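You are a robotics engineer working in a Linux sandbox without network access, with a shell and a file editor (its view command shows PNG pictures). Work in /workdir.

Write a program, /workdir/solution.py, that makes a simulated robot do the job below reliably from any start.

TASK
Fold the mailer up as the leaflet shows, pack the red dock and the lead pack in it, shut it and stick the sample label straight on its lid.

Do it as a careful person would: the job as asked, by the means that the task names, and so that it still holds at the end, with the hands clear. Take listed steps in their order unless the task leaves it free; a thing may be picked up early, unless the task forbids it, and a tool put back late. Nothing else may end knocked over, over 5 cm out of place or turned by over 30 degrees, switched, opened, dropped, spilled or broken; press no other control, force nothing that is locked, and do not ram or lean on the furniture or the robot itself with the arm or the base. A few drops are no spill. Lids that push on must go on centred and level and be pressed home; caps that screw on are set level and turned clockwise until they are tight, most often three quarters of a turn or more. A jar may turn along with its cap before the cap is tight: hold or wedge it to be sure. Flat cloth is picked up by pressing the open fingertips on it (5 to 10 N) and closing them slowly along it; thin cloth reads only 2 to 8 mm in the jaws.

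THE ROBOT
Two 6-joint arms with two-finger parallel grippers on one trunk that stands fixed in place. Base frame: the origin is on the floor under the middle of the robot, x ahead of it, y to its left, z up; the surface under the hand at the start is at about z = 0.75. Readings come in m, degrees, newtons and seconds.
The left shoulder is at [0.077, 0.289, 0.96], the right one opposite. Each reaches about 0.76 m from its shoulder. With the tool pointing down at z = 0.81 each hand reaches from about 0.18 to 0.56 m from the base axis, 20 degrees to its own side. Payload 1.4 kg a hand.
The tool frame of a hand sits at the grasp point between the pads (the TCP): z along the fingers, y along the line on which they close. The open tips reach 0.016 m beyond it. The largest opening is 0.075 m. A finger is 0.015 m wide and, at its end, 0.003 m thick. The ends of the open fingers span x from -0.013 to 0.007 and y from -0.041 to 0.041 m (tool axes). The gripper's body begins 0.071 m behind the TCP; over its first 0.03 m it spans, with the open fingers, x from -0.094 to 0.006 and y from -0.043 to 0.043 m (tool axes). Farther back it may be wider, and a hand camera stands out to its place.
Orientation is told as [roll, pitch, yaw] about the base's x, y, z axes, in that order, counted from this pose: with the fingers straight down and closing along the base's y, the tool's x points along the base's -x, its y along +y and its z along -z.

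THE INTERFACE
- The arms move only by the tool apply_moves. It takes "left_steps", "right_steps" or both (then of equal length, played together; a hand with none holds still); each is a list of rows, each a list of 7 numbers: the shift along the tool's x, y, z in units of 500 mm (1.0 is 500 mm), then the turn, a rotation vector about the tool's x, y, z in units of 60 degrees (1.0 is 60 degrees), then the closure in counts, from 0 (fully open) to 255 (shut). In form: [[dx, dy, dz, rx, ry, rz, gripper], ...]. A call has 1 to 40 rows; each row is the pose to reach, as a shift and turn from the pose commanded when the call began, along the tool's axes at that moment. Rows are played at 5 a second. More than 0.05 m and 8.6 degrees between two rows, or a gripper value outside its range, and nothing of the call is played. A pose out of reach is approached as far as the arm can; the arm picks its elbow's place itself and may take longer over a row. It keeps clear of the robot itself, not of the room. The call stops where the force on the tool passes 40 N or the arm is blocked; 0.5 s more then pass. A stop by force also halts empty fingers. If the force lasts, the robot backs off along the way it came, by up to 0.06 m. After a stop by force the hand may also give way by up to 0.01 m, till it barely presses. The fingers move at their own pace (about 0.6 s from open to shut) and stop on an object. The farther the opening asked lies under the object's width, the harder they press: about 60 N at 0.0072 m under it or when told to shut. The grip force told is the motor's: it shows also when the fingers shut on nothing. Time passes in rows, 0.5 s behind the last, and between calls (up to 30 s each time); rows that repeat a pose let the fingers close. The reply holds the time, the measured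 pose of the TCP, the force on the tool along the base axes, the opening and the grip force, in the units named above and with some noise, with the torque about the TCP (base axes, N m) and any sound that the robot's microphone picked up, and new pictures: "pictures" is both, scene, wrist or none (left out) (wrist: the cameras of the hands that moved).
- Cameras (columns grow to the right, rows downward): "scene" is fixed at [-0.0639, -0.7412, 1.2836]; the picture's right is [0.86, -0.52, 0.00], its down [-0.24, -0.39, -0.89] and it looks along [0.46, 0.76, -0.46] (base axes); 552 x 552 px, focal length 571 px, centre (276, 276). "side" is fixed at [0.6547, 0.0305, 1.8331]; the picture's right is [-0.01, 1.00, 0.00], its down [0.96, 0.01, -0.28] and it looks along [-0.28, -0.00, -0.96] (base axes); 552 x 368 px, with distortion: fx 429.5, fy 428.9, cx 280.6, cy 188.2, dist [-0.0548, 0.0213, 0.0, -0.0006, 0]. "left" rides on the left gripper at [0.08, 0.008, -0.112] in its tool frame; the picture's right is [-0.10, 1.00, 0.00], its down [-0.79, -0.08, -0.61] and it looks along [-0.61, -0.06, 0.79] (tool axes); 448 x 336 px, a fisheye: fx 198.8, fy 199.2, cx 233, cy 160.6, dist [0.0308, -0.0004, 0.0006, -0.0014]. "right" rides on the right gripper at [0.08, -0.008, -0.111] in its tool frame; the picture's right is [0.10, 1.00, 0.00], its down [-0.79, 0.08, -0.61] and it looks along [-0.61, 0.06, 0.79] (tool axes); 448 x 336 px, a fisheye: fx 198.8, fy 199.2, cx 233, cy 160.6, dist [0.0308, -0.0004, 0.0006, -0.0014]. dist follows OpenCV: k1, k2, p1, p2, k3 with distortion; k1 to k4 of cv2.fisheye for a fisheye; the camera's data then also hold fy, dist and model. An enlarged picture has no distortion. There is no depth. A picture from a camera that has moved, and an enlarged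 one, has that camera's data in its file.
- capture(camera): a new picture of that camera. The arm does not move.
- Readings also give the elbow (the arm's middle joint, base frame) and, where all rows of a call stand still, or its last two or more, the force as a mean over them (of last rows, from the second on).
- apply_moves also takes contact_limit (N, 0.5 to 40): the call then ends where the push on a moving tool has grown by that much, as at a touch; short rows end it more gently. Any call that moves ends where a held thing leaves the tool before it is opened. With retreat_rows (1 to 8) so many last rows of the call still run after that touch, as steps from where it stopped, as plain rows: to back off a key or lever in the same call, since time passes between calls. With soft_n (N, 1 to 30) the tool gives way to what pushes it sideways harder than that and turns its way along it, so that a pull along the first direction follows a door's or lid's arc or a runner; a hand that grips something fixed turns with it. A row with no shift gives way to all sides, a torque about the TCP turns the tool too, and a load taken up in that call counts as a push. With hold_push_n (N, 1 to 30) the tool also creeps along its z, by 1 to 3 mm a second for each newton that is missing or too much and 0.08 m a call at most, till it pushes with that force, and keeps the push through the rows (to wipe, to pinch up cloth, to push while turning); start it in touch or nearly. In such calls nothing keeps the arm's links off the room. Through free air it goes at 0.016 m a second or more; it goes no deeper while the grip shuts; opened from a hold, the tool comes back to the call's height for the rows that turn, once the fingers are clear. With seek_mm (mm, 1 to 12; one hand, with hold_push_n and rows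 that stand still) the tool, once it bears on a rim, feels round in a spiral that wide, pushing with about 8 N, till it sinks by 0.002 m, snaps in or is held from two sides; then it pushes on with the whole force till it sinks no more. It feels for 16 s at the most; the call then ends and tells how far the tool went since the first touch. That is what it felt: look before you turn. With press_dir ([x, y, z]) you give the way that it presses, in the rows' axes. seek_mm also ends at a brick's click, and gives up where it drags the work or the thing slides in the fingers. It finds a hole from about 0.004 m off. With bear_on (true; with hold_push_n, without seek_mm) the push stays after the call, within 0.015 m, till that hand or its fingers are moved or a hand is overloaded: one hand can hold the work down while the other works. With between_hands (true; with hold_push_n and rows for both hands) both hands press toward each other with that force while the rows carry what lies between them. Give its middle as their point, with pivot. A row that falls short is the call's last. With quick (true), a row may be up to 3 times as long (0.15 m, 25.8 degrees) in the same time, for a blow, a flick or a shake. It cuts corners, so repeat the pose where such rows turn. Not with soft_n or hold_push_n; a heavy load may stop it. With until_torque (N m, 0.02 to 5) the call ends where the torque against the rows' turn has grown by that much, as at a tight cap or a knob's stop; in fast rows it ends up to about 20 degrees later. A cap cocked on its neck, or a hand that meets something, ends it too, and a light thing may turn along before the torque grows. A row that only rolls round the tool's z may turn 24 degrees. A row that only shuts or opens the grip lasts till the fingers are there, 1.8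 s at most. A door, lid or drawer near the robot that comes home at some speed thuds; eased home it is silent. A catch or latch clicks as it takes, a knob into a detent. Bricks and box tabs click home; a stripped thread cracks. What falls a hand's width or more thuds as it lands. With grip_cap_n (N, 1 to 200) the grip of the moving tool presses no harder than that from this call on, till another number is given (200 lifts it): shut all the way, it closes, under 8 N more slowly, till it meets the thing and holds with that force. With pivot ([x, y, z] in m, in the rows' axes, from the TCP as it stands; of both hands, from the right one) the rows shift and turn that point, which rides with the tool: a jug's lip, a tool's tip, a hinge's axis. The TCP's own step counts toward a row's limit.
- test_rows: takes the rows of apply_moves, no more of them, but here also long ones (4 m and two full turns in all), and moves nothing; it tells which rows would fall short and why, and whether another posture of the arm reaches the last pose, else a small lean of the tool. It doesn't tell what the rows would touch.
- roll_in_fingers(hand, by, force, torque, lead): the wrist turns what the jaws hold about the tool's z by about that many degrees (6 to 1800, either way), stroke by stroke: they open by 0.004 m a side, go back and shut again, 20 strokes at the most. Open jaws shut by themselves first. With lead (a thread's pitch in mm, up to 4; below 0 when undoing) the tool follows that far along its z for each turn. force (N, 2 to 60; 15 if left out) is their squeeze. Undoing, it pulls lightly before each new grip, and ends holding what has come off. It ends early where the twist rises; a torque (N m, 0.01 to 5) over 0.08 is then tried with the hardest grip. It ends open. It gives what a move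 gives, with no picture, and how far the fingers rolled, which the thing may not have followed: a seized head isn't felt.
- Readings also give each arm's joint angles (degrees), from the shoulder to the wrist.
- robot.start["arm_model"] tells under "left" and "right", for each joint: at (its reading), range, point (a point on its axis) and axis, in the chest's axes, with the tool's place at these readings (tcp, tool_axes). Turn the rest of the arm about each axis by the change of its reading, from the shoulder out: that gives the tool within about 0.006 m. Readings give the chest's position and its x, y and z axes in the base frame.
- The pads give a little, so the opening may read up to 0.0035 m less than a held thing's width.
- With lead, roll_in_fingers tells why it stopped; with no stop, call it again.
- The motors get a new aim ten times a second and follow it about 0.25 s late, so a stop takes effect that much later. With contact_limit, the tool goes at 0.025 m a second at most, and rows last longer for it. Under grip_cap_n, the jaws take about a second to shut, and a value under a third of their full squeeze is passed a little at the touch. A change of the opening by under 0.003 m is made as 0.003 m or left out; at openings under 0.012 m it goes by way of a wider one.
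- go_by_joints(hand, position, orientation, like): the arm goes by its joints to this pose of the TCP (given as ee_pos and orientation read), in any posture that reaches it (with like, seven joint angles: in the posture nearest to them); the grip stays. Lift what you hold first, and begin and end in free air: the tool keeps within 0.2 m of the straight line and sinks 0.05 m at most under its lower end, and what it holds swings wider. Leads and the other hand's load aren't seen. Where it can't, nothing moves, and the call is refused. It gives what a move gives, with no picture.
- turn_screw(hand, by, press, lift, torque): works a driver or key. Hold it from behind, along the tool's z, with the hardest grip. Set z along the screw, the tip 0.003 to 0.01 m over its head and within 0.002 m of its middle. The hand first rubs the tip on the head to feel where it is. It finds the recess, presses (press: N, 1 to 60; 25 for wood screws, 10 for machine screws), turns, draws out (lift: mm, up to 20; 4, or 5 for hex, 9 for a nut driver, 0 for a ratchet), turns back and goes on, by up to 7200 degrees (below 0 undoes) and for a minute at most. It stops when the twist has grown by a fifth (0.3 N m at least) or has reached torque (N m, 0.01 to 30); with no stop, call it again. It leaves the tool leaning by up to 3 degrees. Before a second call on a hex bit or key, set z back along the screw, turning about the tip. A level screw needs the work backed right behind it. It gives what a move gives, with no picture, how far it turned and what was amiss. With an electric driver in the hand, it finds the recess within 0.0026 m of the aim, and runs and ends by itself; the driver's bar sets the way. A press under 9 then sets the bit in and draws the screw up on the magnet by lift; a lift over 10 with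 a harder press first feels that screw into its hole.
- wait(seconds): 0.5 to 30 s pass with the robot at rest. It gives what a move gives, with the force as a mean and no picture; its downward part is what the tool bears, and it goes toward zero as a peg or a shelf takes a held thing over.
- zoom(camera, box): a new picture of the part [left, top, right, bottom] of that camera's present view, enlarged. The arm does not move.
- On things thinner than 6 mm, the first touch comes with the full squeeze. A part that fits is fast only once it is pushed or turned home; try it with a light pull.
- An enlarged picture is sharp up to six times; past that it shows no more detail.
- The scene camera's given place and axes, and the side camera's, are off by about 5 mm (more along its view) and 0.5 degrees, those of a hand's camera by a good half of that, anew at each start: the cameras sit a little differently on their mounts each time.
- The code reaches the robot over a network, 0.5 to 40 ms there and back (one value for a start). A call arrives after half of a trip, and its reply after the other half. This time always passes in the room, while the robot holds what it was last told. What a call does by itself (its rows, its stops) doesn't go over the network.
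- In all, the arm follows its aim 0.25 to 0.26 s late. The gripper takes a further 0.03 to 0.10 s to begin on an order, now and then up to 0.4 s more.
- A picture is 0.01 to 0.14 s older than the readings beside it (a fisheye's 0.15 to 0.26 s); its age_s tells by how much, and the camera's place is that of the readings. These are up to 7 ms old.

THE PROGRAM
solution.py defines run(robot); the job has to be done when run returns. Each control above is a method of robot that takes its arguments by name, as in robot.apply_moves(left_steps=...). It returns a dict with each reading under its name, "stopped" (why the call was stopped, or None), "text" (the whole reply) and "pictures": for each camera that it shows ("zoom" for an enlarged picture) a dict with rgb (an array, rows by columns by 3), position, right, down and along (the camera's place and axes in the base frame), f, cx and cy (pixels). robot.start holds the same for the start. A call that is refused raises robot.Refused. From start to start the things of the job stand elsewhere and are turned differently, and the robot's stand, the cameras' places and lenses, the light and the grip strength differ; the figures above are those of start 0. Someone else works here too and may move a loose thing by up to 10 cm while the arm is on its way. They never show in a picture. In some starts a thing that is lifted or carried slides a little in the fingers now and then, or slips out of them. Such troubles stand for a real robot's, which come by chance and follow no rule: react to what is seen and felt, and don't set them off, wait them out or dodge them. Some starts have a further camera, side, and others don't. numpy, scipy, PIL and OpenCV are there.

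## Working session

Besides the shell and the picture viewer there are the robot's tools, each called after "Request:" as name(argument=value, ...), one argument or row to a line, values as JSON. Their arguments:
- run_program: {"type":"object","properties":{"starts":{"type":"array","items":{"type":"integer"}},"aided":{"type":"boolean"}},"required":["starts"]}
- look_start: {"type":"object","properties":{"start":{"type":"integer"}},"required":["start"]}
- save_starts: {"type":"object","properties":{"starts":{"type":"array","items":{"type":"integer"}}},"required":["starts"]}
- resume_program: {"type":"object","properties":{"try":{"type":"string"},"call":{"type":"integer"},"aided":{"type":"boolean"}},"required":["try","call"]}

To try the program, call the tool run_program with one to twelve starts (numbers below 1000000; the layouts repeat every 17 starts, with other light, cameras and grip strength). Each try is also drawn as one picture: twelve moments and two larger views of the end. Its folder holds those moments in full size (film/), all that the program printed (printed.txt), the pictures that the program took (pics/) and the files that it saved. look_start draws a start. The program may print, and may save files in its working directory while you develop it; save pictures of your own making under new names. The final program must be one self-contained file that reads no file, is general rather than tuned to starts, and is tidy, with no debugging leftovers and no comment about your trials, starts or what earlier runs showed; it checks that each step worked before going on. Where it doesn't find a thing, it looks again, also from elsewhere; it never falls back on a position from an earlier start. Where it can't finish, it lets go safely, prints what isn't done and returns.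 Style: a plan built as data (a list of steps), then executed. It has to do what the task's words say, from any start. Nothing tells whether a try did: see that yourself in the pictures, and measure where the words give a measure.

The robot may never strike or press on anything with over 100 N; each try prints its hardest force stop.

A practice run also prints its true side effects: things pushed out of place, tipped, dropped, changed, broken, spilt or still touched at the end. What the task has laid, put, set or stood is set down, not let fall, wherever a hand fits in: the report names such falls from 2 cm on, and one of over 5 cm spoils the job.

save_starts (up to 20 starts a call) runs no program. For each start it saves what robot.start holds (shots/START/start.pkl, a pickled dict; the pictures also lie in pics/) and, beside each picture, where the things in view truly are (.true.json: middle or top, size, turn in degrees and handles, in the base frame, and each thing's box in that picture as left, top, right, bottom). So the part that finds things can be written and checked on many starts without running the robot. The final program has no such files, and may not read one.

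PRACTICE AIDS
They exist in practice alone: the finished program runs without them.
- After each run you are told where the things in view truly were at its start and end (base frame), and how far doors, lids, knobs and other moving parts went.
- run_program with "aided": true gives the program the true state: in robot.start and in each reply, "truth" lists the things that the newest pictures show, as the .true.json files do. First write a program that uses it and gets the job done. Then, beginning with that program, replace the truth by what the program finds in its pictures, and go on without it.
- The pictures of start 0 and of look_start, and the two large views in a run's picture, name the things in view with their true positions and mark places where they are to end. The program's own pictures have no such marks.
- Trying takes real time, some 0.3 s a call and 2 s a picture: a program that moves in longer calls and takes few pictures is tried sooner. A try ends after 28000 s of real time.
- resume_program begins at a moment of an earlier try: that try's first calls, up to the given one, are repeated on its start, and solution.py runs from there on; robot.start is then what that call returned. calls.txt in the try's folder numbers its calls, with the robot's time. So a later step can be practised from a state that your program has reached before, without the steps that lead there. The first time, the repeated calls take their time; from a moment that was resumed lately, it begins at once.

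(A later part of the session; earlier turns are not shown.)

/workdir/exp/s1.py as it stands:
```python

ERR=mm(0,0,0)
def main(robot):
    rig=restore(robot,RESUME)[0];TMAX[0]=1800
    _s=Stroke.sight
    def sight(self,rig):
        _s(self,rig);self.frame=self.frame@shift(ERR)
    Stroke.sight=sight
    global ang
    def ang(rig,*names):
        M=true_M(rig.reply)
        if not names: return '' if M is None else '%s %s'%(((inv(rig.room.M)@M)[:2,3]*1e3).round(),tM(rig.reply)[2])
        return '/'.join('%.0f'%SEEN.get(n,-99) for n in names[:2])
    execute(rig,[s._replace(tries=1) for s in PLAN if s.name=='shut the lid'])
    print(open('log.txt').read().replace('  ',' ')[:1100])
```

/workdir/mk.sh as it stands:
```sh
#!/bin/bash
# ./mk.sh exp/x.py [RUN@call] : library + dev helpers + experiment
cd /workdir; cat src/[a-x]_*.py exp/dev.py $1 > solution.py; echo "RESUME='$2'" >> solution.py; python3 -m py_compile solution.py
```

```bash
cd /workdir && cat src/p_plan.py && cat exp/k1.py exp/dev.py
```

```text
# ---------------------------------------------------------------- the plan
# A step is tried till what its check has seen shows it done. Within a stage, a step that has come undone is done again.
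Step = namedtuple('Step', 'stage name act arguments done tries check', defaults=[look])


def bent(*names, by):
    return lambda room: max(room.folds[name] for name in names) > by


def ears_begun(room, end):
    return max(room.folds[end + ' ear ' + side] for side in SIDE) > 25


def front_stands(room):
    return room.folds['front'] > (68 if room.folds['back'] > 20 else 78) or ears_begun(room, 'front')


def back_stands(room):
    return room.folds['back'] > 66 or ears_begun(room, 'back')


def folded_in(end, side):
    """An ear that stands out over its flap holds it down, unless the walls can still give way."""
    def done(room):
        least = 83 if room.clicked and room.tried['fold in the %s %s ear' % (side, end)] < 5 else 76
        return room.folds['%s ear %s' % (end, side)] > (least if room.folds['outer ' + side] < 20 else 60)
    return done


def kinked(side):
    return lambda room: room.folds['top ' + side] + room.folds['inner ' + side] > 14


def upright(end):
    return lambda room: room.folds[end] > 83 or room.tried['straighten the %s wall' % end] > room.tried['roll in the left wall'] or room.clicked


def locked(side):
    return lambda room: side in room.clicked


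def placed(purpose):
    return lambda room: purpose.__name__ in room.placed or room.carried >= 3


def packed(name):
    return lambda room: name in room.packed


PLAN = [
    Step('setup', 'find the blank', calibrate, (), lambda room: room.M is not None, 3, survey),
    Step('walls', 'raise the front wall', raise_front, (), bent('front', by=35), 14),
    Step('walls', 'set the front wall upright', overfold_front, (), front_stands, 6),
    Step('walls', 'lift a wing', lift_wing, (), bent('wing left', 'wing right', 'back', by=26), 14),
    Step('walls', 'raise the back wall', raise_back, (), back_stands, 7),
    *[Step('walls', 'fold in the %s %s ear' % (side, end), fold_ear, (end, side), folded_in(end, side), 9) for end in ('back', 'front') for side in SIDE],
    *[step for side in SIDE for step in (
        Step('walls', 'kink the %s flap' % side, kink_side, (side,), kinked(side), 10),
        *[Step('walls', 'straighten the %s wall' % end, right_wall, (end,), upright(end), 10) for end in ('front', 'back')],
        Step('walls', 'roll in the %s wall' % side, roll_side, (side,), locked(side), 7))],
    Step('flaps', 'bend the tuck', bend_tuck, (), bent('tuck', by=62), 4),
    *[step for side in SIDE for step in (
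        Step('flaps', 'bend the %s wing' % side, bend_wing, (side,), bent('wing ' + side, by=30), 4),
        Step('flaps', 'crease the %s wing' % side, crease_wing, (side,), bent('wing ' + side, by=84), 4))],
    Step('placing', 'place the mailer for packing', place_mailer, (to_pack,), placed(to_pack), 3),
    *[Step('packing', 'pack the ' + name, pack, (name,), packed(name), 6, look_inside) for name in LOADS],
    Step('placing anew', 'place the mailer for the label', place_mailer, (to_finish,), placed(to_finish), 3),
    Step('lid', 'stand the lid up', stand_lid, (), bent('lid', by=-8), 3),
    Step('lid', 'shut the lid', shut_lid, (), bent('lid', by=84), 3, look_at_lid),
    Step('label', 'stick the label on', stick_label, (), lambda room: room.label is not None, 4, look_at_label),
    Step('label', 'press the label down', press_label, (), lambda room: room.pressed and room.folds['lid'] > 86, 3, look_at_label),
]


def let_go(rig):
    """Draws both hands back from whatever they work on."""
    for arm in rig.arms.values():
        if arm.at_work:
            with contextlib.suppress(Trouble):
                draw_back(rig, arm)


def attempt(rig, step):
    """One try at a step, and its check. Moving the mailer to make room for it does not count as a try."""
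    room, carried = rig.room, rig.room.carried
    if room.tried[step.name] >= step.tries:
        raise Trouble('no try to %s worked' % step.name)
    STEP[0] = step.name; log('##', step.name)  # DEV
    try:
        step.act(rig, *step.arguments)
    except Trouble as trouble:
        print('While trying to %s: %s.' % (step.name, trouble))
        log('TROUBLE', trouble)  # DEV
        let_go(rig)
    room.tried[step.name] += room.carried <= carried
    step.check(rig)
    if room.carried > carried and len(room.clicked) < 2:
        survey(rig)


def execute(rig, plan):
    """Works through the plan stage by stage, and tells what is left undone."""
    for stage in dict.fromkeys(step.stage for step in plan):
        rig.room.carried = 0
        while step := next((step for step in plan if step.stage == stage and not step.done(rig.room)), None):
            try:
                attempt(rig, step)
            except Trouble as trouble:
                log('GIVEN UP', trouble)  # DEV
                return print('Stopped: %s. Not done: %s.' % (trouble, ', '.join(later.name for later in plan[plan.index(step):])))


def clear_hands(rig):
    """Puts down what a hand still holds, and takes both hands away."""
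    let_go(rig)
    for arm in rig.arms.values():
        with contextlib.suppress(Trouble):
            if carrier(rig, 'label') is arm:
                return_label(rig, arm)
            elif arm.load:
                set_down(rig, putting_aside(arm, rig.room).choose(rig.room))
    for arm in rig.arms.values():
        with contextlib.suppress(Trouble):
            rig.travel(arm, home_pose(arm))
            rig.flush()


def run(robot):
    rig = Rig(robot)
    try:
        execute(rig, PLAN)
    finally:
        clear_hands(rig)
def main(robot):
    rig=restore(robot,RESUME)[0] if RESUME else Rig(Counted(robot))
    WATCH[:]=['front','back','wing left','wing right'];TMAX[0]=1800;FILM[:]=['scene'];FILMED[:]=['shut','roll in the left']
    execute(rig,PLAN)
    clear_hands(rig);rig.wait(5);log('END',tstr(rig.reply),[(t['name'],t['centre'],t['yaw']) for t in rig.reply.get('truth',[]) if 'label' in t['name']])
import pickle, os
np.set_printoptions(precision=3, suppress=True, linewidth=170)
def wrap(degrees, period=360): return (degrees + period / 2) % period - period / 2
def save(name,img): cv2.imwrite(name+'.png',np.ascontiguousarray(img[...,::-1]))
def fzoom(rig,cn,p,rad,name=None):
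    V=rig.fixed[cn]
    u,v=V.project(p);k=V.f[0]*rad/np.linalg.norm(p-V.T[:3,3]);a=V.size[0]/V.size[1]
    r=rig.call('zoom',camera=cn,box=[int(max(0,u-k*a)),int(max(0,v-k)),int(min(V.size[0],u+k*a)),int(min(V.size[1],v+k))])
    if name: save(name,r['pictures']['zoom']['rgb'])
    return r
SHORT={'front wall':'front','back wall':'back','lid':'lid','tuck flap':'tuck'}
for _s in SIDE:
    SHORT.update({_s+' front ear':'front ear '+_s,_s+' back ear':'back ear '+_s,_s+' lid wing':'wing '+_s,_s+' outer wall':'outer '+_s,_s+' wall top':'top '+_s,_s+' inner wall':'inner '+_s})
def tfolds(r):
    return {SHORT.get(t['name'][7:],t['name']):t['now'] for t in r.get('truth',[]) if 'now' in t and t['name'].startswith('mailer')}
def tM(r):
    for t in r.get('truth',[]):
        if t['name']=='mailer': return t['centre'],t['yaw']+90,t['tilt']
def abbr(k): return ''.join(w[0] for w in k.split()).upper() if ' ' in k else k
def tstr(r): return ' '.join('%s=%.0f'%(abbr(k),v) for k,v in sorted(tfolds(r).items()) if abs(v)>0.7)+' M=%s'%(tM(r),)
SEEN={};LASTM=[None];FRESH=[{}]
class Counted:
    def __init__(s,robot,n=0): s.robot=robot;s.n=n;s.last='';s.start=robot.start;s.Refused=robot.Refused
    def __getattr__(s,k):
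        f=getattr(s.robot,k)
        def g(**kw):
            s.n+=1;s.last=k;r=f(**kw);SEEN.update(tfolds(r));FRESH[0]={**({} if k=='apply_moves' else FRESH[0]),**tfolds(r)};LASTM[0]=true_M(r) if true_M(r) is not None else LASTM[0]
            return r
        return g
def state_of(rig,extra={}):
    rest={k:v for k,v in rig.__dict__.items() if k not in('robot','reply','arms','left','right','room','fixed')}
    fixed={k:{n:x for n,x in v.__dict__.items() if n not in('rgb','smooth')} for k,v in getattr(rig,'fixed',{}).items()}
    return pickle.dumps((rig.robot.n,{h:a.__dict__ for h,a in rig.arms.items()},fixed,extra,rig.room.__dict__,rest))
AUTO={};_call=Rig.call
def _logged(rig,name,**kw):
    r=_call(rig,name,**kw)
    if 'left_ee_pos' in r: AUTO[rig.robot.n]=state_of(rig)
    return r
Rig.call=_logged
def checkpoint(rig,name,**extra):
    rig.flush()
    if rig.robot.last not in('apply_moves','wait'): rig.wait(0.5)
    open('ck_%s.pkl'%name,'wb').write(state_of(rig,extra))
    log('CK',name,'call',rig.robot.n)
def load_state(path):
    if '@' in path: d,n=path.split('@');return pickle.loads(pickle.load(open('/workdir/runs/%s/auto.pkl'%d,'rb'))[int(n)])
    return pickle.load(open('/workdir/runs/'+path,'rb'))
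def restore(robot,path):
    if ',' in path: path=min(path.split(','),key=lambda p:sum(norm(a['told'][:3,3]-robot.start[h+'_ee_pos']) for h,a in load_state(p)[1].items()))
    n,arms,fixed,extra,room,rest=load_state(path)
    rig=Rig(Counted(robot,n));rig.room.__dict__.update(room);rig.__dict__.update(rest)
    rig.room.packed=set(rig.room.packed);rig.room.placed=rig.room.placed if isinstance(rig.room.placed,set) else set()
    for h in arms: rig.arms[h].__dict__.update(arms[h])
    rig.fixed={}
    for k,d in fixed.items(): v=View.__new__(View);v.__dict__=d;rig.fixed[k]=v
    return rig,extra
def true_M(r):
    T={t['name']:t for t in r.get('truth',[])}
    if 'mailer' not in T: return None
    c=T['mailer']['centre'];yaws=[T['mailer']['yaw']+90]
    for n,o in(('front wall',90),('back wall',-90),('left outer wall',0),('right outer wall',180)):
        if 'mailer '+n in T: a=T['mailer '+n]['axis'];yaws.append(yaws[0]+wrap(np.degrees(np.arctan2(a[1],a[0]))-o-yaws[0]))
    return flat_pose(c[0],c[1],np.mean(yaws))
def true_look(rig,expect={}):
    """aided stand-in for the cameras"""
    rig.flush();r=rig.reply if SEEN else rig.call('capture',camera='scene')
    if not r.get('truth'): rig.room.folds.update(expect);return
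    f=SEEN;M=LASTM[0]
    rig.room.folds.update({**{k:0 for k in PANELS if k!="floor"},**rig.room.folds,**f})
    if M is not None:
        if not hasattr(rig,'tfix'): rig.tfix=inv(M)@rig.room.M;rig.tworld=rig.room.M@inv(M)
        rig.room.M=rig.tworld@M
    log('== @%d t%.0f'%(rig.robot.n,rig.reply['t']),' '.join('%s=%.0f'%(abbr(k),v) for k,v in sorted(rig.room.folds.items()) if abs(v)>1.5),'M',(rig.room.M[:2,3]*1e3).round(),round(float(yaw_of(rig.room.M)),1))
def hand_pose(p,fingers,camera):
    z=unit(fingers);x=unit(np.asarray(camera,float)-z*(z@np.asarray(camera,float)))
    return pose(np.array([x,np.cross(z,x),z]).T,mm(*p))
def at(T,p): return pose(T[:3,:3],mm(*p))
def rel(M,a): return ((inv(M)@a.pose)[:3,3]*1e3).round(1)
WATCH=[]
def layout(i):
    import json,glob
    return {t['name']:t for f in glob.glob('/workdir/shots/%d/pics/*.true.json'%i) for t in json.load(open(f))['things']}
def true_things(rig):
    if "feeder" in rig.room.things: return
    """dev: obstacles of a start from the saved truth"""
    L=[layout(i) for i in range(17)]
    T=min(L,key=lambda T:norm(rig.room.M[:2,3]-T['mailer']['centre'][:2])+0.002*abs(yaw_of(rig.room.M)-T['mailer']['yaw']-90) if 'mailer' in T else 9)
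    for n,m in(('red dock','dock'),('lead pack','pack'),('sample tray','tray'),('sample label','label')):
        if n in T: t=T[n];rig.room.things[m]=block(getattr(rig,'tworld',np.eye(4))@flat_pose(*t['centre'][:2],t['yaw']),*t['size'][:2],0,t['foot_top_z'][1]-TABLE_Z)
    t=T['sample label'];y=wrap(t['yaw']+90-yaw_of(rig.room.M),180)+yaw_of(rig.room.M)
    rig.room.things['feeder']=block(getattr(rig,'tworld',np.eye(4))@flat_pose(*t['centre'][:2],y)@shift(mm(40,0,0)),0.115,0.105,0,0.075)
def home(rig):
    for a in rig.arms.values():
        if gap(a.goal,home_pose(a))[0]>0.01: rig.travel(a,home_pose(a))
def ang(rig,*names): f=SEEN;return '/'.join('%.0f'%f.get(n,-99) for n in names)
def why(st,room,others=None):
    """dev: tightness per key and kind"""
    arm=st.arm;log('why',arm.hand,st.x.round(1))
    for n,(k,T,push) in enumerate(zip(st.keys,st.poses(st.x[None]),st.pushes)):
        q=ik(arm.hand,T);b=arm_balls(arm.hand,q,k['opening']);led=q-arm.offset+give(arm.hand,q,push)
        tc=st.touching if st.meets<=n<len(st.keys)-1 else ();c=room.crowding(b,k['folds'],tc,st.reach)[0];w=''
        if c>0.4:
            bb=np.repeat(b,len(RADII),0);bb[~np.eye(len(RADII),dtype=bool)]=[0.4,0,2];cc=room.crowding(bb,k['folds'],tc,st.reach);j=cc.argmax();w='ball%d@%s'%(j,(apply(inv(room.M),b[0,j])*1e3).round())
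        s=max(strain(q-arm.offset)[0],strain(led)[0]);o=others.crowding(b)[0] if others else 0
        if max(c,s,o)>0.4: log('  key',n,'room %.1f %s strain %.1f %s other %.1f'%(c,w,s,np.degrees(q[0]).round() if s>0.4 else '',o))
def log(*a):
    with open('log.txt','a') as f: print(*a,file=f)
def _one_thread():
    import ctypes
    cv2.setNumThreads(1)
        for f in('scipy_openblas_set_num_threads64_','scipy_openblas_set_num_threads','openblas_set_num_threads64_','openblas_set_num_threads'):
            if hasattr(ctypes.CDLL(l),f): getattr(ctypes.CDLL(l),f)(1)
_one_thread()
def run(robot):
    import traceback
    try: main(robot)
    except Exception: log(''.join(l for l in traceback.format_exc().splitlines(True) if not l.strip().startswith(('~','^')))[-500:])
    pickle.dump(AUTO,open('auto.pkl','wb'))
STEP=['']
def dump(rig,name,clues,**more):
    pickle.dump(dict(views=[dict(c.view.__dict__,smooth=None) for c in clues],balls=np.concatenate([arm_balls(a.hand,ik(a.hand,a.pose),a.width) for a in rig.arms.values()]),room=rig.room.__dict__,seen=dict(SEEN),fresh=set(FRESH[0]),trueM=LASTM[0],step=STEP[0],**more),open('%s_%03d.pkl'%(name,rig.robot.n),'wb'))
def report(rig,sure=0,n=0):
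    rig.wait(0.5);F=rig.room.folds;assert rig.reply['t']<TMAX[0]
    log('== @%d t%.0f q%.2f/%d'%(rig.robot.n,rig.reply['t'],sure,n),' '.join('%s=%.0f'%(abbr(k),v)+('(%.0f%s)'%(SEEN[k],'' if k in FRESH[0] else '?') if abs(SEEN.get(k,v)-v)>2.5 else '') for k,v in sorted(F.items()) if abs(v)>1.5 or abs(SEEN.get(k,0))>2.5),'M',*(rig.room.M[:2,3]*1e3).round().astype(int),round(float(yaw_of(rig.room.M))))
FILM=[];FILMED=[''];TMAX=[1e9]
def snap(rig,name=None):
    for cam in FILM*any(w in STEP[0] for w in FILMED):
        if cam in rig.fixed: fzoom(rig,cam,apply(rig.room.M,mm(40,0,70)),0.16,'f%03d_%s'%(rig.robot.n,cam))
        elif cam in SIDE: save('f%03d_%s'%(rig.robot.n,cam),rig.call('capture',camera=cam)['pictures'][cam]['rgb'])
```

```bash
cd /workdir && sed -i 's/TMAX\[0\]=1800$/TMAX[0]=1800;rig.room.tried.clear()/' exp/s1.py && ./mk.sh exp/s1.py 089_start86@660 && cat src/j_lid.py
```

```text
# ---------------------------------------------------------------- the lid
def bend_tuck(rig, peak=138):
    """The tuck's own spring keeps the box down. Afterwards the lid is left steep enough for shutting."""
    room = rig.room
    moments = [({'tuck': a, 'lid': min(room.folds['lid'], -0.52 * a)}, np.interp(a, [0, 25, 140], [0, 1.2, 2.4]), -EZ)
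               for a in np.linspace(room.folds['tuck'], peak, 7)[1:]]
    ending = [{'tuck': 116, 'lid': -52}, {'tuck': 98, 'lid': -34}, {'tuck': 82, 'lid': -17}, {'tuck': 80, 'lid': -34}]
    perform_alone(rig, [stroke for arm in rig.arms.values() for stroke in
                        pinching(arm, room, 'tuck', mm(247, arm.s * 46, 0.8), -arm.s * EY, moments, -15 * arm.s, ending)], dwell=12)


def bend_wing(rig, side, peak=86):
    room, s, wing = rig.room, SIDE[side], 'wing ' + side
    first = max(room.folds[wing], 18)
    moments = [({wing: a}, 0, panel_pose(room, 'lid')[:3, 2]) for a in np.linspace(first, peak, 4)[1:]]
    strokes = pinching(rig.arms[side], room, wing, mm(170, s * 106, 0.8), -s * EY, moments, -15 * s, None, {wing: first}, 0.056)
    perform(rig, strokes, holding(rig, (0, 20), (10, 15), 16), dwell=3)


def crease_wing(rig, side, peak=165):
    """One fingertip pushes the wing over while the other finger passes behind the lid and backs it."""
    room, s, arm, wing, strokes = rig.room, SIDE[side], rig.arms[side], 'wing ' + side, []
    rest, lid = room.folds[wing], panel_pose(room, 'lid')
    corner = apply(lid, mm(170, s * (WING_Y + 1), 0))
    for camera in (EX, -EX):
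        axes = lid[:3, :3] @ rot(s * EX, 20) @ pointing(rot(EZ, -15 * s) @ (-s * EY), camera)
        finger = np.sign(axes[:, 1] @ lid[:3, 2])

        def at(angle, r, slack, push=0.0, fold=None, **more):
            face = on_face(room, wing, mm(170, s * (WING_Y + r), 0), {wing: angle})
            span = finger * axes[:, 1] @ (face['point'] - corner)
            return key(axes=axes, opening=span + slack / 1000, push=-s * push * EY, folds={wing: fold or angle}, finger=finger, half=PAD, **face, **more)
        work = [at(a, r, slack, push, ways=EY) for a, r, slack, push in
                [(58, 42, 24, 1), (78, 41, 20, 1.8), (98, 40, 14, 2.4), (118, 38, 4, 2.6), (142, 37, 0, 2), (peak, 36, 0, 0.5)] if a > rest + 5]
        parts = ([at(min(rest - 12, 68), 42, 30, fold=rest, back=back) for back in (0.06, 0.015)], [], work,
                 [at(125, 37, 4), at(75, 38, 16, fold=92), at(72, 38, 16, fold=92, back=0.04, step=0.014)])
        strokes.append(Stroke(arm, room.M, parts, ([12 * axes[:, 1]], ()), (wing, 'lid'), reach=0.07))
    perform(rig, strokes, holding(rig, (15, 10), (8, 15)), dwell=4)


def across_lid(camera, lean):
    """Axes of a hand that closes from front to back, and which of its fingers is the rear one."""
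    axes = pointing(rot(-EY, lean) @ -EZ, camera)
    return axes, np.sign(axes[0, 1])


def steadying(rig):
    """The other hand's fingers lie across the side wall on its side during a stroke."""
    def hold(stroke):
        arm = rig.other(stroke.arm)
        return best_of([bearing(stroke, arm, mm(-30, arm.s * 70, 64), pointing([0.3, -0.85 * arm.s, -0.5], camera), 13, np.diag([7, 12, 12]))
                        for camera in (EX, -EX)], rig.room)
    return hold


def standing(arm, room, peak=36):
    """The hand comes under the lid from the side and pushes it over."""
    return pressing(arm, room, 'lid', lambda _: mm(190, arm.s * 40, 0), peak, 2.0,
                    lambda angle: pointing([0.15, -0.85 * arm.s, np.interp(angle, [-60, 10], [-0.4, -0.8])], -EX), freedom=0.3, beside=['wing ' + arm.hand])


def stand_lid(rig):
    perform(rig, [standing(arm, rig.room) for arm in rig.arms.values()], steadying(rig), dwell=4)


SHUT_LID = dict.fromkeys(('lid', 'tuck', 'wing left', 'wing right'), 90.0)
# Shutting the lid: its angle, how far the hand leans toward the robot, and how far it lags behind the lid's arc (mm).
SHUTTING = [(12, 0, 0), (24, 4, 1), (38, 17, 4), (50, 29, 8), (57, 35, 11), (62, 37, 12)]


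def shutting(arm, room, camera):
    """The open jaws ride on the lid's front corner: one fingertip keeps the tuck in against the wings, the other finger brings the lid down.

    Lagging keeps the corner deep between the fingers. A lid that lies too low for the tuck to pass the wall is first led back up."""
    lid, tuck = room.folds['lid'], room.folds['tuck']
    angles, leans, lags = np.array(SHUTTING).T

    def lagging(a, t):
        moved = shift(mm(np.interp(a, angles, lags) - np.interp(min(lid, 38), angles, lags), 0, 0))
        return dict(moved=moved, folds={'lid': a, 'tuck': t, 'floor': moved})

    def astride(a, t, opening=None, **more):
        folds, (axes, rear) = {'lid': a, 'tuck': t}, across_lid(camera, np.interp(a, angles, leans))
        face, across = on_face(room, 'tuck', mm(TUCK_X + 38, arm.s * 20, 0), folds), rear * axes[:, 1]
        T = panel_pose(room, 'lid', folds)
        to_corner = apply(T, mm(TUCK_X, 0, 0)) - face['point']
        span = to_corner @ across if a < 0 else to_corner @ T[:3, 2] / (across @ T[:3, 2])
        return key(axes=axes, opening=opening or min(span, OPEN), finger=-rear, half=PAD, **face, **more)

    def on_lid(a, lean, opening, push, **more):
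        axes, rear = across_lid(camera, lean)
        point = apply(panel_pose(room, 'lid', {'lid': a}), mm(186, arm.s * 20, 0))
        return key(point, axes, opening, -push * EZ, finger=rear, half=NO_PUSH, **lagging(a, np.interp(a, [65, 90], [108, 90])), **more)
    first = min(lid, 38)
    work = [astride(first, 108, 0.052, **lagging(first, 108))]
    work += [astride(a, 114, ways=[EX, EZ], **lagging(a, 114)) for a in (first, *angles[angles > first + 4])]
    work += [on_lid(67, 12, 0.04, 1.5, step=0.003), on_lid(75, 10, OPEN, 2, step=0.004), on_lid(83, 12, OPEN, 2)]
    work += [on_lid(90, 14, OPEN, push, step=0.004) for push in (5, 12)]
    parts = ([astride(lid, tuck - 12, 0.06, back=back) for back in (0.04, 0.008)], [astride(lid, tuck + 4, 0.06)], work,
             [on_lid(90, 14, OPEN, 0), dict(on_lid(90, 14, OPEN, 0, back=0.12, step=0.016), folds={'lid': 45, 'tuck': 88})])
    stroke = Stroke(arm, room.M, parts, ([-12 * arm.s * EX], ()), ('lid', 'tuck', 'front'), [mm(0, 8, 0)], 0.06)
    stroke.x[0] = 1.6
    return stroke


def shut_lid(rig):
    perform_alone(rig, [shutting(arm, rig.room, camera) for arm in rig.arms.values() for camera in (EY, -EY)], dwell=12)
```

Request:
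resume_program(
  try="089_start86",
  call=660,
  aided=true,
)

```text
start 86: the program ran to its end; ended at 1148 s after 19 calls; force stops 0; side effects: none; picture: runs/096_start86/film.png
truly, at the start (base frame, m): mailer middle [0.475, 0.033, 0.751], turned -146.0 degrees; red dock middle [0.435, -0.323, 0.778], turned 87.0 degrees; mailer inside top [0.477, 0.03, 0.752], turned -146.0 degrees; lead pack middle [0.342, -0.313, 0.764], turned 81.0 degrees; sample label middle [0.56, 0.38, 0.825], turned -138.0 degrees; sample tray middle [0.39, -0.318, 0.756], turned 84.0 degrees; dustpan middle [0.181, 0.803, 0.88], turned -12.0 degrees; label feeder middle [0.589, 0.348, 0.787], turned -138.0 degrees
truly, at the end (base frame, m): mailer middle [0.445, 0.023, 0.751], turned -113.0 degrees; red dock middle [0.458, 0.046, 0.776], turned 69.0 degrees; sample label middle [0.56, 0.38, 0.825], turned -138.0 degrees; mailer right wall top middle [0.414, -0.049, 0.815], turned to 91.2 degrees (shut 90.0, open 0.0); mailer right lid wing middle [0.413, -0.04, 0.825], turned to 94.9 degrees (shut 90.0, open 0.0); mailer left lid wing middle [0.467, 0.089, 0.825], turned to 98.2 degrees (shut 90.0, open 0.0); mailer left wall top middle [0.475, 0.096, 0.815], turned to 94.8 degrees (shut 90.0, open 0.0); mailer right outer wall middle [0.413, -0.051, 0.783], turned to 89.6 degrees (shut 90.0, open 0.0); mailer left front ear middle [0.449, 0.107, 0.781], turned to 89.5 degrees (shut 90.0, open 0.0); mailer left outer wall middle [0.476, 0.098, 0.783], turned to 89.6 degrees (shut 90.0, open 0.0); mailer left inner wall middle [0.474, 0.093, 0.783], turned to 84.5 degrees (shut 90.0, open 0.0); mailer tuck flap middle [0.394, 0.045, 0.856],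 turned to 70.4 degrees (shut 90.0, open 0.0); mailer lid middle [0.453, 0.02, 0.844], turned to 53.3 degrees (shut 90.0, open 0.0); mailer front wall middle [0.398, 0.043, 0.783], turned to 90.9 degrees (shut 90.0, open 0.0); mailer back wall middle [0.491, 0.004, 0.783], turned to 91.2 degrees (shut 90.0, open 0.0); sample tray middle [0.39, -0.318, 0.756], turned 84.0 degrees
truly, parts that move: mailer right lid wing turns from 90 (shut) to 0 (open) degrees: 94.9 at the start, 94.9 to 94.9 on the way, 94.9 at the end; mailer right wall top turns from 90 (shut) to 0 (open) degrees: 91.2 at the start, 91.2 to 91.2 on the way, 91.2 at the end; mailer left lid wing turns from 90 (shut) to 0 (open) degrees: 98.3 at the start, 98.2 to 98.3 on the way, 98.2 at the end; mailer left wall top turns from 90 (shut) to 0 (open) degrees: 94.8 at the start, 94.8 to 94.8 on the way, 94.8 at the end; mailer right outer wall turns from 90 (shut) to 0 (open) degrees: 89.6 at the start, 89.6 to 89.6 on the way, 89.6 at the end; mailer left outer wall turns from 90 (shut) to 0 (open) degrees: 89.6 at the start, 89.6 to 89.6 on the way, 89.6 at the end; mailer left inner wall turns from 90 (shut) to 0 (open) degrees: 84.5 at the start, 84.5 to 84.5 on the way, 84.5 at the end; mailer tuck flap turns from 90 (shut) to 0 (open) degrees: 70.4 at the start, 50.4 to 104.4 on the way, 70.4 at the end
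Stopped: no try to shut the lid worked. Not done: shut the lid.
## shut the lid
  plan left 0.0 [-0. 0.]
  near 0.64 [ 1.3 -1.5 -2. ] [ 0.3 -0.1 -0.4]
   3 @664 [1. 2. 0.] [] 42/102 [38, 108] [-10. 11.] 1 w 52 52
   4 @665 [ 2. 2. -2.] [0. 0.] 41/104 [38, 114] [-10. 11.] 1 w 39 38
   5 @666 [10. -0. 8.] [ 0.6 -0.8] 60/101 [50, 114] [-8. 11.] 0 w 39 38
   6 @667 [-3. 0. -3.] [ 1.3 -0.2] 60/100 [57, 114] [ 8. 10.] 0 w 39 39
   7 @668 [-1. 0. -2.] [ 0.9 -0.2] 65/99 [62, 114] [ 8. 10.] 0 w 39 40
   8 @669 [-3. 0. 2.] [] 69/87 [67, 107] [11. 10.] 0 w 39 40
   9 @670 [-0. -2. 6.] [] 79/86 [75, 101] [11. 10.] 0 w 75 75
   10 @671 [ 1. -1. 3.] [] 84/77 [83, 95] [11. 10.] 0 w 75 75
   11 @672 [ 1. -2. -1.] [] 87/64 [90, 90] [11. 10.] 0 w 75 75
   12 @673 [ 1. -2. 1.] [] 87/57 [90, 90] [11. 10.] 0 w 75 75
== @679 t1148 q0.75/1 back=90 BEL=90 BER=90 front=90 FEL=90 FER=90 IL=90(84) IR=90 lid=55 OL=90 OR=90 TL=90(95) TR=90 tuck=69 WL=98 WR=97(95) M 448 11 -25
GIVEN UP no try to shut the lid worked
```

```bash
cd /workdir && cat src/h_stroke.py && sed -n 1,140p src/i_fold.py
```

```text
# ---------------------------------------------------------------- strokes
PAD, TIPS = mm(5.5, 0, 0), mm(5.5, 2.5, 0)       # half the size of a pad's end and of the shut fingertips


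def key(point, axes, opening=SHUT, push=NO_PUSH, folds=None, finger=0, half=TIPS, toward=-EZ, against=None, share=0.0,
        back=0.0, moved=np.eye(4), step=0.008, ways=(), feel=(), squeeze=None):
    """One moment of a stroke: the hand, turned like axes, has its fingertips at point.

    finger (1 or -1) means the inner end of one finger instead. Of a patch of that half size, the corner is meant that
    leads toward; against is a panel's slab that the fingers must stay behind. share blends the stroke's first and
    last free turn, back draws the hand back along its fingers, and moved then carries the whole pose along.
    step is how far a row goes on the way there; ways are the directions in which the work holds the hand back,
    and feel those in which a touch tells where the work truly is."""
    return dict(point=np.array(point, float), axes=axes, opening=opening, push=wrench(push), folds=folds or {},
                finger=finger, half=half, toward=toward, against=against, share=share, back=back, moved=moved, step=step, squeeze=squeeze,
                ways=np.reshape(ways, (-1, 3)), feel=np.reshape(feel, (-1, 3)))


def overlap(k, R, p):
    """How far the fingers reach through the panel that they push."""
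    balls = np.concatenate([(FINGER + [0, k['opening'] / 2, 0, 0]) * [1, s, 1, 1] for s in (1, -1) if s * k['finger'] >= 0])
    centres = apply(pose(R, p), balls[:, :3])
    beside = np.maximum((centres @ k['against'][:8, :3].T + k['against'][:8, 3]).max(-1) - 0.003, 0)
    return np.maximum(((centres - k['point']) @ k['toward'] + balls[:, 3] - 0.001 - 3 * beside).max(-1), 0)


class Stroke:
    """A hand's way, told in the frame of the work, with some freedom in how the hand is turned.

    It comes through free air, meets the work, works and leaves: four lists of keys.
    freedom holds rotation vectors (degrees) for its beginning and its end; slide holds shifts of the whole way.
    A kind of stroke that has been tried again and again gives way to other kinds."""

    def __init__(self, arm, frame, parts, freedom, touching, slide=(), reach=0.03):
        self.arm, self.frame, self.keys, self.touching, self.reach = arm, frame, sum(parts, []), touching, reach
        self.meets, self.works, self.leaves, _ = np.cumsum([len(part) for part in parts])
        self.freedom = [np.radians(np.reshape(f, (-1, 3))) for f in freedom]
        self.slide = np.reshape(slide, (-1, 3))
        self.size = sum(map(len, self.freedom)) + len(self.slide)
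        self.x, self.price, self.kind = np.zeros(self.size), np.full(self.size, 0.03), None
        self.openings = np.array([k['opening'] for k in self.keys])

    @property
    def pushes(self):
        return np.array([k['push'] for k in self.keys]) @ np.kron(np.eye(2), self.frame[:3, :3].T)

    def poses(self, X=None):
        if X is None:
            return self.poses(self.x[None])[:, 0]
        first, change, slide = np.split(2 * np.tanh(X / 2), np.cumsum([len(f) for f in self.freedom]), 1)
        first, poses = rv(first @ self.freedom[0]), []
        for k in self.keys:
            R = (rv(k['share'] * change @ self.freedom[1]) @ first if k['share'] else first) @ k['axes']
            corner = k['finger'] * k['opening'] / 2 * EY + k['half'] * np.tanh(8 * k['toward'] @ R)
            p = k['point'] + slide @ self.slide - turned(R, corner)
            if k['against'] is not None:
                p = p - overlap(k, R, p)[:, None] * k['toward']
            poses.append(self.frame @ k['moved'] @ pose(R, p - k['back'] * R[..., 2]))
        return np.array(poses)

    def play(self, rig, first, last=None):
        part = slice(first, last)
        if self.keys[part]:
            steps = np.array([k['step'] for k in self.keys[part]])
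            rig.move(self.arm, self.poses()[part], self.openings[part], self.pushes[part], steps, 5.0)

    def come(self, rig):
        rig.travel(self.arm, self.poses()[0], self.openings[0])
        self.arm.at_work = True
        self.play(rig, 1, self.meets)

    def sight(self, rig):
        """Corrects the way by what the hand's own camera sees of the mailer."""
        rig.calm(self.arm)
        self.frame = inv(hand_error(rig, self.arm)) @ self.frame
        self.play(rig, self.meets - 1, self.meets)
        rig.settle(self.arm, 0.0025, 2)

    def meet(self, rig):
        arm = self.arm
        for n in range(self.meets, self.works):
            self.play(rig, n, n + 1)
            feel = self.keys[n]['feel'] @ self.frame[:3, :3].T
            for _ in range(3 * len(feel)):
                rig.flush()
                short = np.clip(feel @ (arm.pose - arm.goal)[:3, 3], -0.005, 0.005)
                self.frame = shift(short @ feel) @ self.frame
                log('    feel', (short * 1e3).round(1))  # DEV
                if short.min() > -0.001 or len(feel) > 1:
                    break
                self.play(rig, n, n + 1)

    def begin(self, rig):
        if self.tight > 0.9:
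            why(self, rig.room)  # DEV
            raise NoRoom('there is no room for the %s hand' % self.arm.hand)
        self.come(rig)
        self.sight(rig)
        self.meet(rig)

    def work(self, rig):
        """Plays key by key, pushing on harder where the hand is held back. False if the hand lost its way."""
        arm, poses, extra = self.arm, self.poses(), np.zeros(3)
        for n in range(self.works, self.leaves):
            k = self.keys[n]
            ways = k['ways'] @ self.frame[:3, :3].T
            extra, rig.squeeze = ways @ extra @ ways, k['squeeze'] or rig.squeeze
            for _ in range(3 if n == self.leaves - 1 else 1):
                rig.move(arm, poses[n], k['opening'], self.pushes[n] + wrench(extra), k['step'], 5.0)
                rig.flush()
                miss = (arm.goal - arm.pose)[:3, 3]
                log('    ', n, '@%d' % rig.robot.n, (miss @ self.frame[:3, :3] * 1e3).round(), (ways @ extra).round(1), ang(rig, *k['folds']), [round(a) for a in k['folds'].values() if np.ndim(a) == 0], ang(rig, *WATCH), 'w', round(arm.width * 1e3), round(k['opening'] * 1e3))  # DEV
                snap(rig)  # DEV
                if norm(miss) > 0.025:
                    return False
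                leads = give(arm.hand, arm.aim, ways)
                extra = np.clip(ways @ extra + 0.8 * np.linalg.solve(leads * STIFFNESS @ leads.T, ways @ miss), -5, 5) @ ways
                if norm(ways @ miss) < 0.003:
                    break
        return True

    def leave(self, rig):
        if self.arm.at_work:
            self.play(rig, self.leaves)
        self.arm.at_work = False

    def bodies(self):
        return self.arm.bodies(self.poses(), self.openings, self.pushes)

    def tightness(self, X, room, others=None, weight=1.0, moves=None):
        """How tight the way is at each key: 0 with room to spare, 1 at a touch or a joint's stop."""
        arm, tight = self.arm, []
        for n, (k, T, push) in enumerate(zip(self.keys, self.poses(X), self.pushes)):
            q = ik(arm.hand, T if moves is None else moves @ T)
            balls, led = arm_balls(arm.hand, q, k['opening']), q - arm.offset + give(arm.hand, q, push)
            touching = self.touching if self.meets <= n < len(self.keys) - 1 else ()
            leading = arm_balls(arm.hand, led, k['opening'])
            parts = [room.crowding(balls, k['folds'], touching, self.reach, moves), strain(q - arm.offset), strain(led), near_trunk(leading)]
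            if k['against'] is None:
                parts.append(1 - T[:, :3, 2] @ (self.frame @ k['moved'])[:3, :3] @ k['toward'] / 0.15)
            if others is not None:
                parts += [weight * others.crowding(balls), weight * others.crowding(leading)]
            tight.append(np.max(parts, 0))
        return np.array(tight)

    def choose(self, room, others=None, weight=1.0, spread=1.0):
        """Picks the free turns that leave the most room; others is the other arm's sweep."""
        def cost(X):
            tight = self.tightness(X, room, others, weight) ** 2
            return tight.max(0) + 0.3 * tight.mean(0) + X ** 2 @ self.price
        self.cost, self.x = search(cost, self.size, self.x, count=40, rounds=5, spread=spread)
        self.cost += np.clip(0.25 * (room.tried[self.kind] - 1), 0, 0.5) + 0.01 * room.tried[self.kind]
        self.tight = self.tightness(self.x[None], room, others).max()
        return self


def best_of(strokes, room, others=None):
    return min((s.choose(room, others) for s in strokes), key=lambda s: s.cost)


def plan_pair(room, strokes, holds):
    """The best stroke of one hand together with a hold of the other."""
    pairs, strokes = [], sorted((s.choose(room) for s in strokes), key=lambda s: s.cost)
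    for attempt in range(4):
        for stroke in map(copy.copy, strokes):
            if pairs and stroke.cost > pairs[0][0] - 0.05:
                break
            hold = holds(stroke)
            if attempt % 2:
                stroke.choose(room, Sweep(hold.choose(room).bodies()), 0.2)
            for weight in (0.3, 1.0):
                hold.choose(room, Sweep(stroke.bodies()), weight, 0.8)
                stroke.choose(room, Sweep(hold.bodies()), weight, 0.7)
                if hold.tight < 0.3:
                    break
            hold.tight = hold.tightness(hold.x[None], room, Sweep(stroke.bodies())).max()
            pairs = sorted(pairs + [(stroke.cost + hold.cost, stroke, hold)], key=lambda pair: pair[0])
        _, stroke, hold = pairs[0]
        if not 0.5 + 0.1 * attempt < max(stroke.tight, hold.tight) < 2.5 - 0.5 * attempt:
            break
    log('   plan', stroke.arm.hand, attempt, round(stroke.tight, 2), stroke.x.round(1), round(hold.tight, 2), hold.x.round(1))  # DEV
    return stroke, hold


# ---------------------------------------------------------------- folding
HOLD_N, SCOOP_GAP = 20.0, 0.05
ANY_WAY = np.diag([25.0, 25.0, 55.0])


def panel_pose(room, panel, folds=None):
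    return panel_poses(np.eye(4), {**room.folds, **(folds or {})})[panel]


def sprung(folds, kept=0.5):
    """The folds once the hand has let go."""
    return {name: np.sign(a) * np.clip(abs(a) - 22, 0, kept * abs(a)) for name, a in folds.items()}


def at_ease(arm, frame, point, lean=0.45):
    """Axes, in that frame, of a hand that points down and away from its shoulder."""
    outward = unit((apply(frame, point) - CHAIN[arm.hand][0][0]) * [1, 1, 0]) @ frame[:3, :3]
    return pointing(lean * outward - EZ, -outward)


def bearing(stroke, arm, point, axes, force, freedom, slide=()):
    """One hand's shut fingertips press down on a point during the other one's stroke."""
    states, tips = [k['folds'] for k in stroke.keys], dict(point=point, axes=axes)
    parts = ([key(back=0.07, **tips), key(back=0.008, step=0.014, **dict(tips, point=point + 0.1 * point[2] * EZ))],
             [key(push=-1.5 * EZ, step=0.002, **tips), key(push=-force * EZ, **tips)],
             [key(push=-force * EZ, folds=folds, **tips) for folds in states[stroke.works:stroke.leaves][::-2][:3]],
             [key(push=-1.5 * EZ, folds=states[-1], **tips), key(back=0.07, step=0.015, folds=states[-1], **dict(tips, point=point + 0.3 * point[2] * EZ))])
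    return Stroke(arm, stroke.frame, parts, (freedom, ()), ('bench', *(name for name in NAMES if point[2] > 0.03 and arm.hand in name)), slide)


def holding(rig, centre=(0, 0), play=(12, 20), force=HOLD_N):
    """The other hand presses the flat card on the bench during a stroke; centre's y counts toward that hand."""
    def hold(stroke):
        arm = rig.other(stroke.arm)
        point = mm(centre[0], arm.s * centre[1], 1.6)
        return bearing(stroke, arm, point, at_ease(arm, rig.room.M, point), force, ANY_WAY, [mm(play[0], 0, 0), mm(0, play[1], 0)])
    return hold


def perform(rig, strokes, holds, dwell=0, finish=None):
    """One hand holds the mailer down while the other plays the best of the strokes."""
    stroke, hold = plan_pair(rig.room, strokes, holds)
    arm, tight = stroke.arm, max(stroke.tight, hold.tight)
    if make_room(rig, strokes, tight):
        return
    if tight > 0.9:
        why(stroke, rig.room, Sweep(hold.bodies())), why(hold, rig.room, Sweep(stroke.bodies()))  # DEV
        raise NoRoom('there is no room for both hands')
    rig.room.worked, rig.room.carried = stroke.keys[-1]['folds'], 0
    rig.room.tried[stroke.kind] += stroke.kind is not None
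    rig.clear_way(arm, hold.bodies())
    hold.come(rig)
    hold.meet(rig)
    try:
        stroke.begin(rig)
        if not stroke.work(rig):
            raise Trouble('the %s hand lost its way' % arm.hand)
        if dwell:
            rig.wait(dwell)
        if finish:
            finish(stroke, hold)
        stroke.leave(rig)
        rig.flush()
    except Trouble:
        if hold.arm.at_work and gap(hold.arm.pose, hold.poses()[hold.works - 1])[0] < 0.03:
            hold.play(rig, hold.works - 1, hold.works)
            rig.flush()
        draw_back(rig, arm)
        raise
    rig.room.folds.update(rig.room.worked)
    hold.leave(rig)


def draw_back(rig, arm):
    rig.move(arm, arm.goal, None if arm.load else min(arm.width + 0.016, OPEN))
    rig.rise(arm, 0.065)
    arm.at_work = False
    rig.flush()


def play_alone(rig, stroke, dwell=0):
    log('   plan', stroke.arm.hand, round(stroke.tight, 2), stroke.x.round(1))  # DEV
    rig.clear_way(rig.other(stroke.arm), stroke.bodies())
    stroke.begin(rig)
    worked = {name: a for name, a in stroke.keys[-1]['folds'].items() if name != 'floor'}
    rig.room.worked = {**rig.room.worked, **worked}
    stroke.work(rig)
    if dwell:
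        rig.wait(dwell)
    stroke.leave(rig)
    rig.room.folds.update(worked)


def perform_alone(rig, strokes, dwell=0):
    stroke = best_of(strokes, rig.room)
    if not make_room(rig, strokes, stroke.tight):
        play_alone(rig, stroke, dwell)
        rig.room.carried = 0


def scooping(arm, room, panel, edge, inward, moments, slide=()):
    """One pad meets a panel's edge and carries it up, with the other finger over the card.

    A moment gives the folds, how far the edge has climbed the pad, and the push along the card and across it."""
    along, foot, strokes = np.cross(EZ, inward), edge * [1, 1, 0], []
    start = apply(panel_pose(room, panel), foot)
    gained = np.clip(start[2], 0, 0.01)
    start, down = start - gained * EZ, (-2.0 if start[2] < 0.012 else 0.0) * EZ
    for s in (1, -1):
        axes = pointing(np.tan(np.radians(3.3)) * inward - EZ, s * along)
        pad, before, work = dict(axes=axes, opening=SCOOP_GAP, finger=-np.sign(axes[:, 1] @ inward), half=PAD), start - 0.008 * inward, []
        for folds, climb, push, lift in moments:
            T = panel_pose(room, panel, folds)
            point, share = apply(T, foot) - max(climb / 1000, gained) * EZ, np.clip(2 * T[:3, 2] @ inward - 0.8, 0, 1)
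            work.append(key(point, push=T[:3, :3] @ (push * inward + lift * EZ), folds=folds, share=share, ways=T[:3, 2],
                            step=np.interp(point[2], [0.016, 0.04], [0.002, 0.008]), **pad))
        after = dict(pad, point=apply(panel_pose(room, panel, sprung(folds)), foot) - 0.012 * inward, share=share, folds=sprung(folds))
        parts = ([key(before, back=0.045, **pad), key(before + 0.008 * EZ, step=0.012, **pad)],
                 [key(before, push=down, step=0.002, feel=[EZ] * bool(down.any()), **pad)]
                 + [key(start, push=min(push, moments[0][2]) * inward + down, step=0.003, **pad) for push in (3.5, 3.5, 4.5, 5.5)]
                 + [key(start, push=moments[0][2] * inward + down, feel=[EX, EY], **pad)],
                 work, [key(back=-0.004, **after), key(back=0.03, step=0.014, **after)])
        strokes.append(Stroke(arm, room.M, parts, ([15 * inward], [20 * inward, 12 * along, 8 * EZ]), ('bench', panel), slide, 0.04))
        strokes[-1].price[0], strokes[-1].kind = 0.03 + 0.3 * (gained < 0.003), (panel, *edge, s * (panel != 'front'))
    return strokes


def arc(creases, rest, peak, lift):
    """The moments of a scoop about creases that bend together. A flat panel is only kinked: friction alone carries its edge."""
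    if rest < 2.8:
        return [(dict.fromkeys(creases, a), 0, max(3.0 + 0.085 * lift * a, 6), lift * a / 20) for a in (6, 13, 20, 27)]
    angles = [a for a in (14, 25, 40, 56, 72, 90) if rest + 4 < a < peak - 6] + [peak]
    return [(dict.fromkeys(creases, a), np.interp(a, [45, 90], [0, 10]), np.interp(a, [25, 60], [1.2 + lift, 0]),
             lift * min(1, (a - rest) / 26)) for a in angles]


def kinked_wings(rig):
    """The arms on whose side the wing has a kink, else both."""
    return [arm for arm in rig.arms.values() if rig.room.folds['wing ' + arm.hand] > 2.8] or list(rig.arms.values())
```

```bash
cd /workdir && sed -i "s/rig.room.tried.clear()/rig.room.tried.clear();FILM[:]=['scene']/" exp/s1.py && ./mk.sh exp/s1.py 089_start86@660 && cat film.py
```

```text
"""film.py [run] first last [cols] [h] [pattern]"""
import sys,glob,os,cv2,numpy as np
a=sys.argv[1:]
run=sorted(glob.glob('/workdir/runs/'+a.pop(0)+'*'))[-1]
lo,hi=int(a[0]),int(a[1]);cols=int(a[2]) if len(a)>2 else 5;h=int(a[3]) if len(a)>3 else 300;pat=a[4] if len(a)>4 else ''
ims=[]
for f in sorted(glob.glob(run+'/f[0-9]*'+pat+'*.png')):
    n=int(os.path.basename(f)[1:].split('_')[0])
    if lo<=n<=hi:
        i=cv2.imread(f);i=cv2.resize(i,(i.shape[1]*h//i.shape[0],h),interpolation=cv2.INTER_AREA);cv2.putText(i,str(n),(4,16),0,0.55,(0,255,255),2);ims.append(i)
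rows=[np.hstack(ims[k:k+cols]) for k in range(0,len(ims),cols)];w=max(r.shape[1] for r in rows)
cv2.imwrite('/workdir/v/a.png',np.vstack([np.pad(r,((0,0),(0,w-r.shape[1]),(0,0))) for r in rows]));print(len(ims))
```

Request:
resume_program(
  try="089_start86",
  call=660,
  aided=true,
)

```text
start 86: the program ran to its end; ended at 1149 s after 29 calls; force stops 0; side effects: none; picture: runs/097_start86/film.png
truly, at the start (base frame, m): mailer middle [0.475, 0.033, 0.751], turned -146.0 degrees; red dock middle [0.435, -0.323, 0.778], turned 87.0 degrees; mailer inside top [0.477, 0.03, 0.752], turned -146.0 degrees; lead pack middle [0.342, -0.313, 0.764], turned 81.0 degrees; sample label middle [0.56, 0.38, 0.825], turned -138.0 degrees; sample tray middle [0.39, -0.318, 0.756], turned 84.0 degrees; dustpan middle [0.181, 0.803, 0.88], turned -12.0 degrees; label feeder middle [0.589, 0.348, 0.787], turned -138.0 degrees
truly, at the end (base frame, m): mailer middle [0.444, 0.024, 0.751], turned -112.0 degrees; red dock middle [0.458, 0.046, 0.776], turned 70.0 degrees; sample label middle [0.56, 0.38, 0.825], turned -138.0 degrees; mailer right wall top middle [0.415, -0.049, 0.815], turned to 91.2 degrees (shut 90.0, open 0.0); mailer right lid wing middle [0.413, -0.04, 0.825], turned to 94.9 degrees (shut 90.0, open 0.0); mailer left lid wing middle [0.465, 0.09, 0.825], turned to 98.2 degrees (shut 90.0, open 0.0); mailer left wall top middle [0.473, 0.097, 0.815], turned to 94.8 degrees (shut 90.0, open 0.0); mailer right outer wall middle [0.414, -0.052, 0.783], turned to 89.6 degrees (shut 90.0, open 0.0); mailer left front ear middle [0.447, 0.107, 0.781], turned to 89.5 degrees (shut 90.0, open 0.0); mailer left outer wall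 middle [0.474, 0.099, 0.783], turned to 89.6 degrees (shut 90.0, open 0.0); mailer left inner wall middle [0.472, 0.094, 0.783], turned to 84.5 degrees (shut 90.0, open 0.0); mailer tuck flap middle [0.393, 0.044, 0.856], turned to 70.4 degrees (shut 90.0, open 0.0); mailer lid middle [0.452, 0.02, 0.844], turned to 53.3 degrees (shut 90.0, open 0.0); mailer front wall middle [0.397, 0.042, 0.783], turned to 90.9 degrees (shut 90.0, open 0.0); mailer back wall middle [0.491, 0.005, 0.783], turned to 91.2 degrees (shut 90.0, open 0.0); sample tray middle [0.39, -0.318, 0.756], turned 84.0 degrees
truly, parts that move: mailer right lid wing turns from 90 (shut) to 0 (open) degrees: 94.9 at the start, 94.9 to 94.9 on the way, 94.9 at the end; mailer right wall top turns from 90 (shut) to 0 (open) degrees: 91.2 at the start, 91.2 to 91.2 on the way, 91.2 at the end; mailer left lid wing turns from 90 (shut) to 0 (open) degrees: 98.3 at the start, 98.2 to 98.3 on the way, 98.2 at the end; mailer left wall top turns from 90 (shut) to 0 (open) degrees: 94.8 at the start, 94.8 to 94.8 on the way, 94.8 at the end; mailer right outer wall turns from 90 (shut) to 0 (open) degrees: 89.6 at the start, 89.6 to 89.6 on the way, 89.6 at the end; mailer left outer wall turns from 90 (shut) to 0 (open) degrees: 89.6 at the start, 89.6 to 89.6 on the way, 89.6 at the end; mailer left inner wall turns from 90 (shut) to 0 (open) degrees: 84.5 at the start, 84.5 to 84.5 on the way, 84.5 at the end; mailer tuck flap turns from 90 (shut) to 0 (open) degrees: 70.4 at the start, 53.3 to 102.8 on the way, 70.4 at the end
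Stopped: no try to shut the lid worked. Not done: shut the lid.
## shut the lid
  plan left 0.0 [-0. 0.]
  near 0.68 [ 1.7 -1.7 -2.5] [ 0.4 -0.1 -0.4]
   3 @664 [1. 2. 0.] [] 42/100 [38, 108] [-10. 10.] 2 w 52 52
   4 @666 [ 3. 2. -1.] [0. 0.] 41/103 [38, 114] [-10. 10.] 0 w 39 38
   5 @668 [ 9. -1. 8.] [ 0.7 -0.9] 60/101 [50, 114] [-8. 11.] 0 w 39 38
   6 @670 [-4. 1. -5.] [1.1 0.1] 58/97 [57, 114] [10. 11.] 0 w 39 39
   7 @672 [-1. -0. -0.] [ 1.2 -0.7] 66/94 [62, 114] [10. 11.] 0 w 39 40
   8 @674 [-3. -0. 2.] [] 68/87 [67, 107] [10. 11.] 0 w 39 40
   9 @676 [-1. -1. 6.] [] 78/86 [75, 101] [10. 11.] 0 w 75 75
   10 @678 [ 2. -0. 4.] [] 84/77 [83, 95] [10. 11.] 0 w 75 75
   11 @680 [ 2. -1. -1.] [] 87/65 [90, 90] [10. 11.] 0 w 75 75
   12 @682 [ 2. -2. 1.] [] 87/57 [90, 90] [10. 11.] 0 w 75 75
== @689 t1149 q0.77/1 back=90 BEL=90 BER=90 front=90 FEL=90 FER=90 IL=90(84) IR=90 lid=55 OL=90 OR=90 TL=90(95) TR=90 tuck=69 WL=98 WR=100(95) M 448 10 -24
GIVEN UP no try to shut the lid worked
```

```bash
cd /workdir && rm -f v/a.png && python3 film.py 097 660 680 4 400 scene
```

```text
9
```

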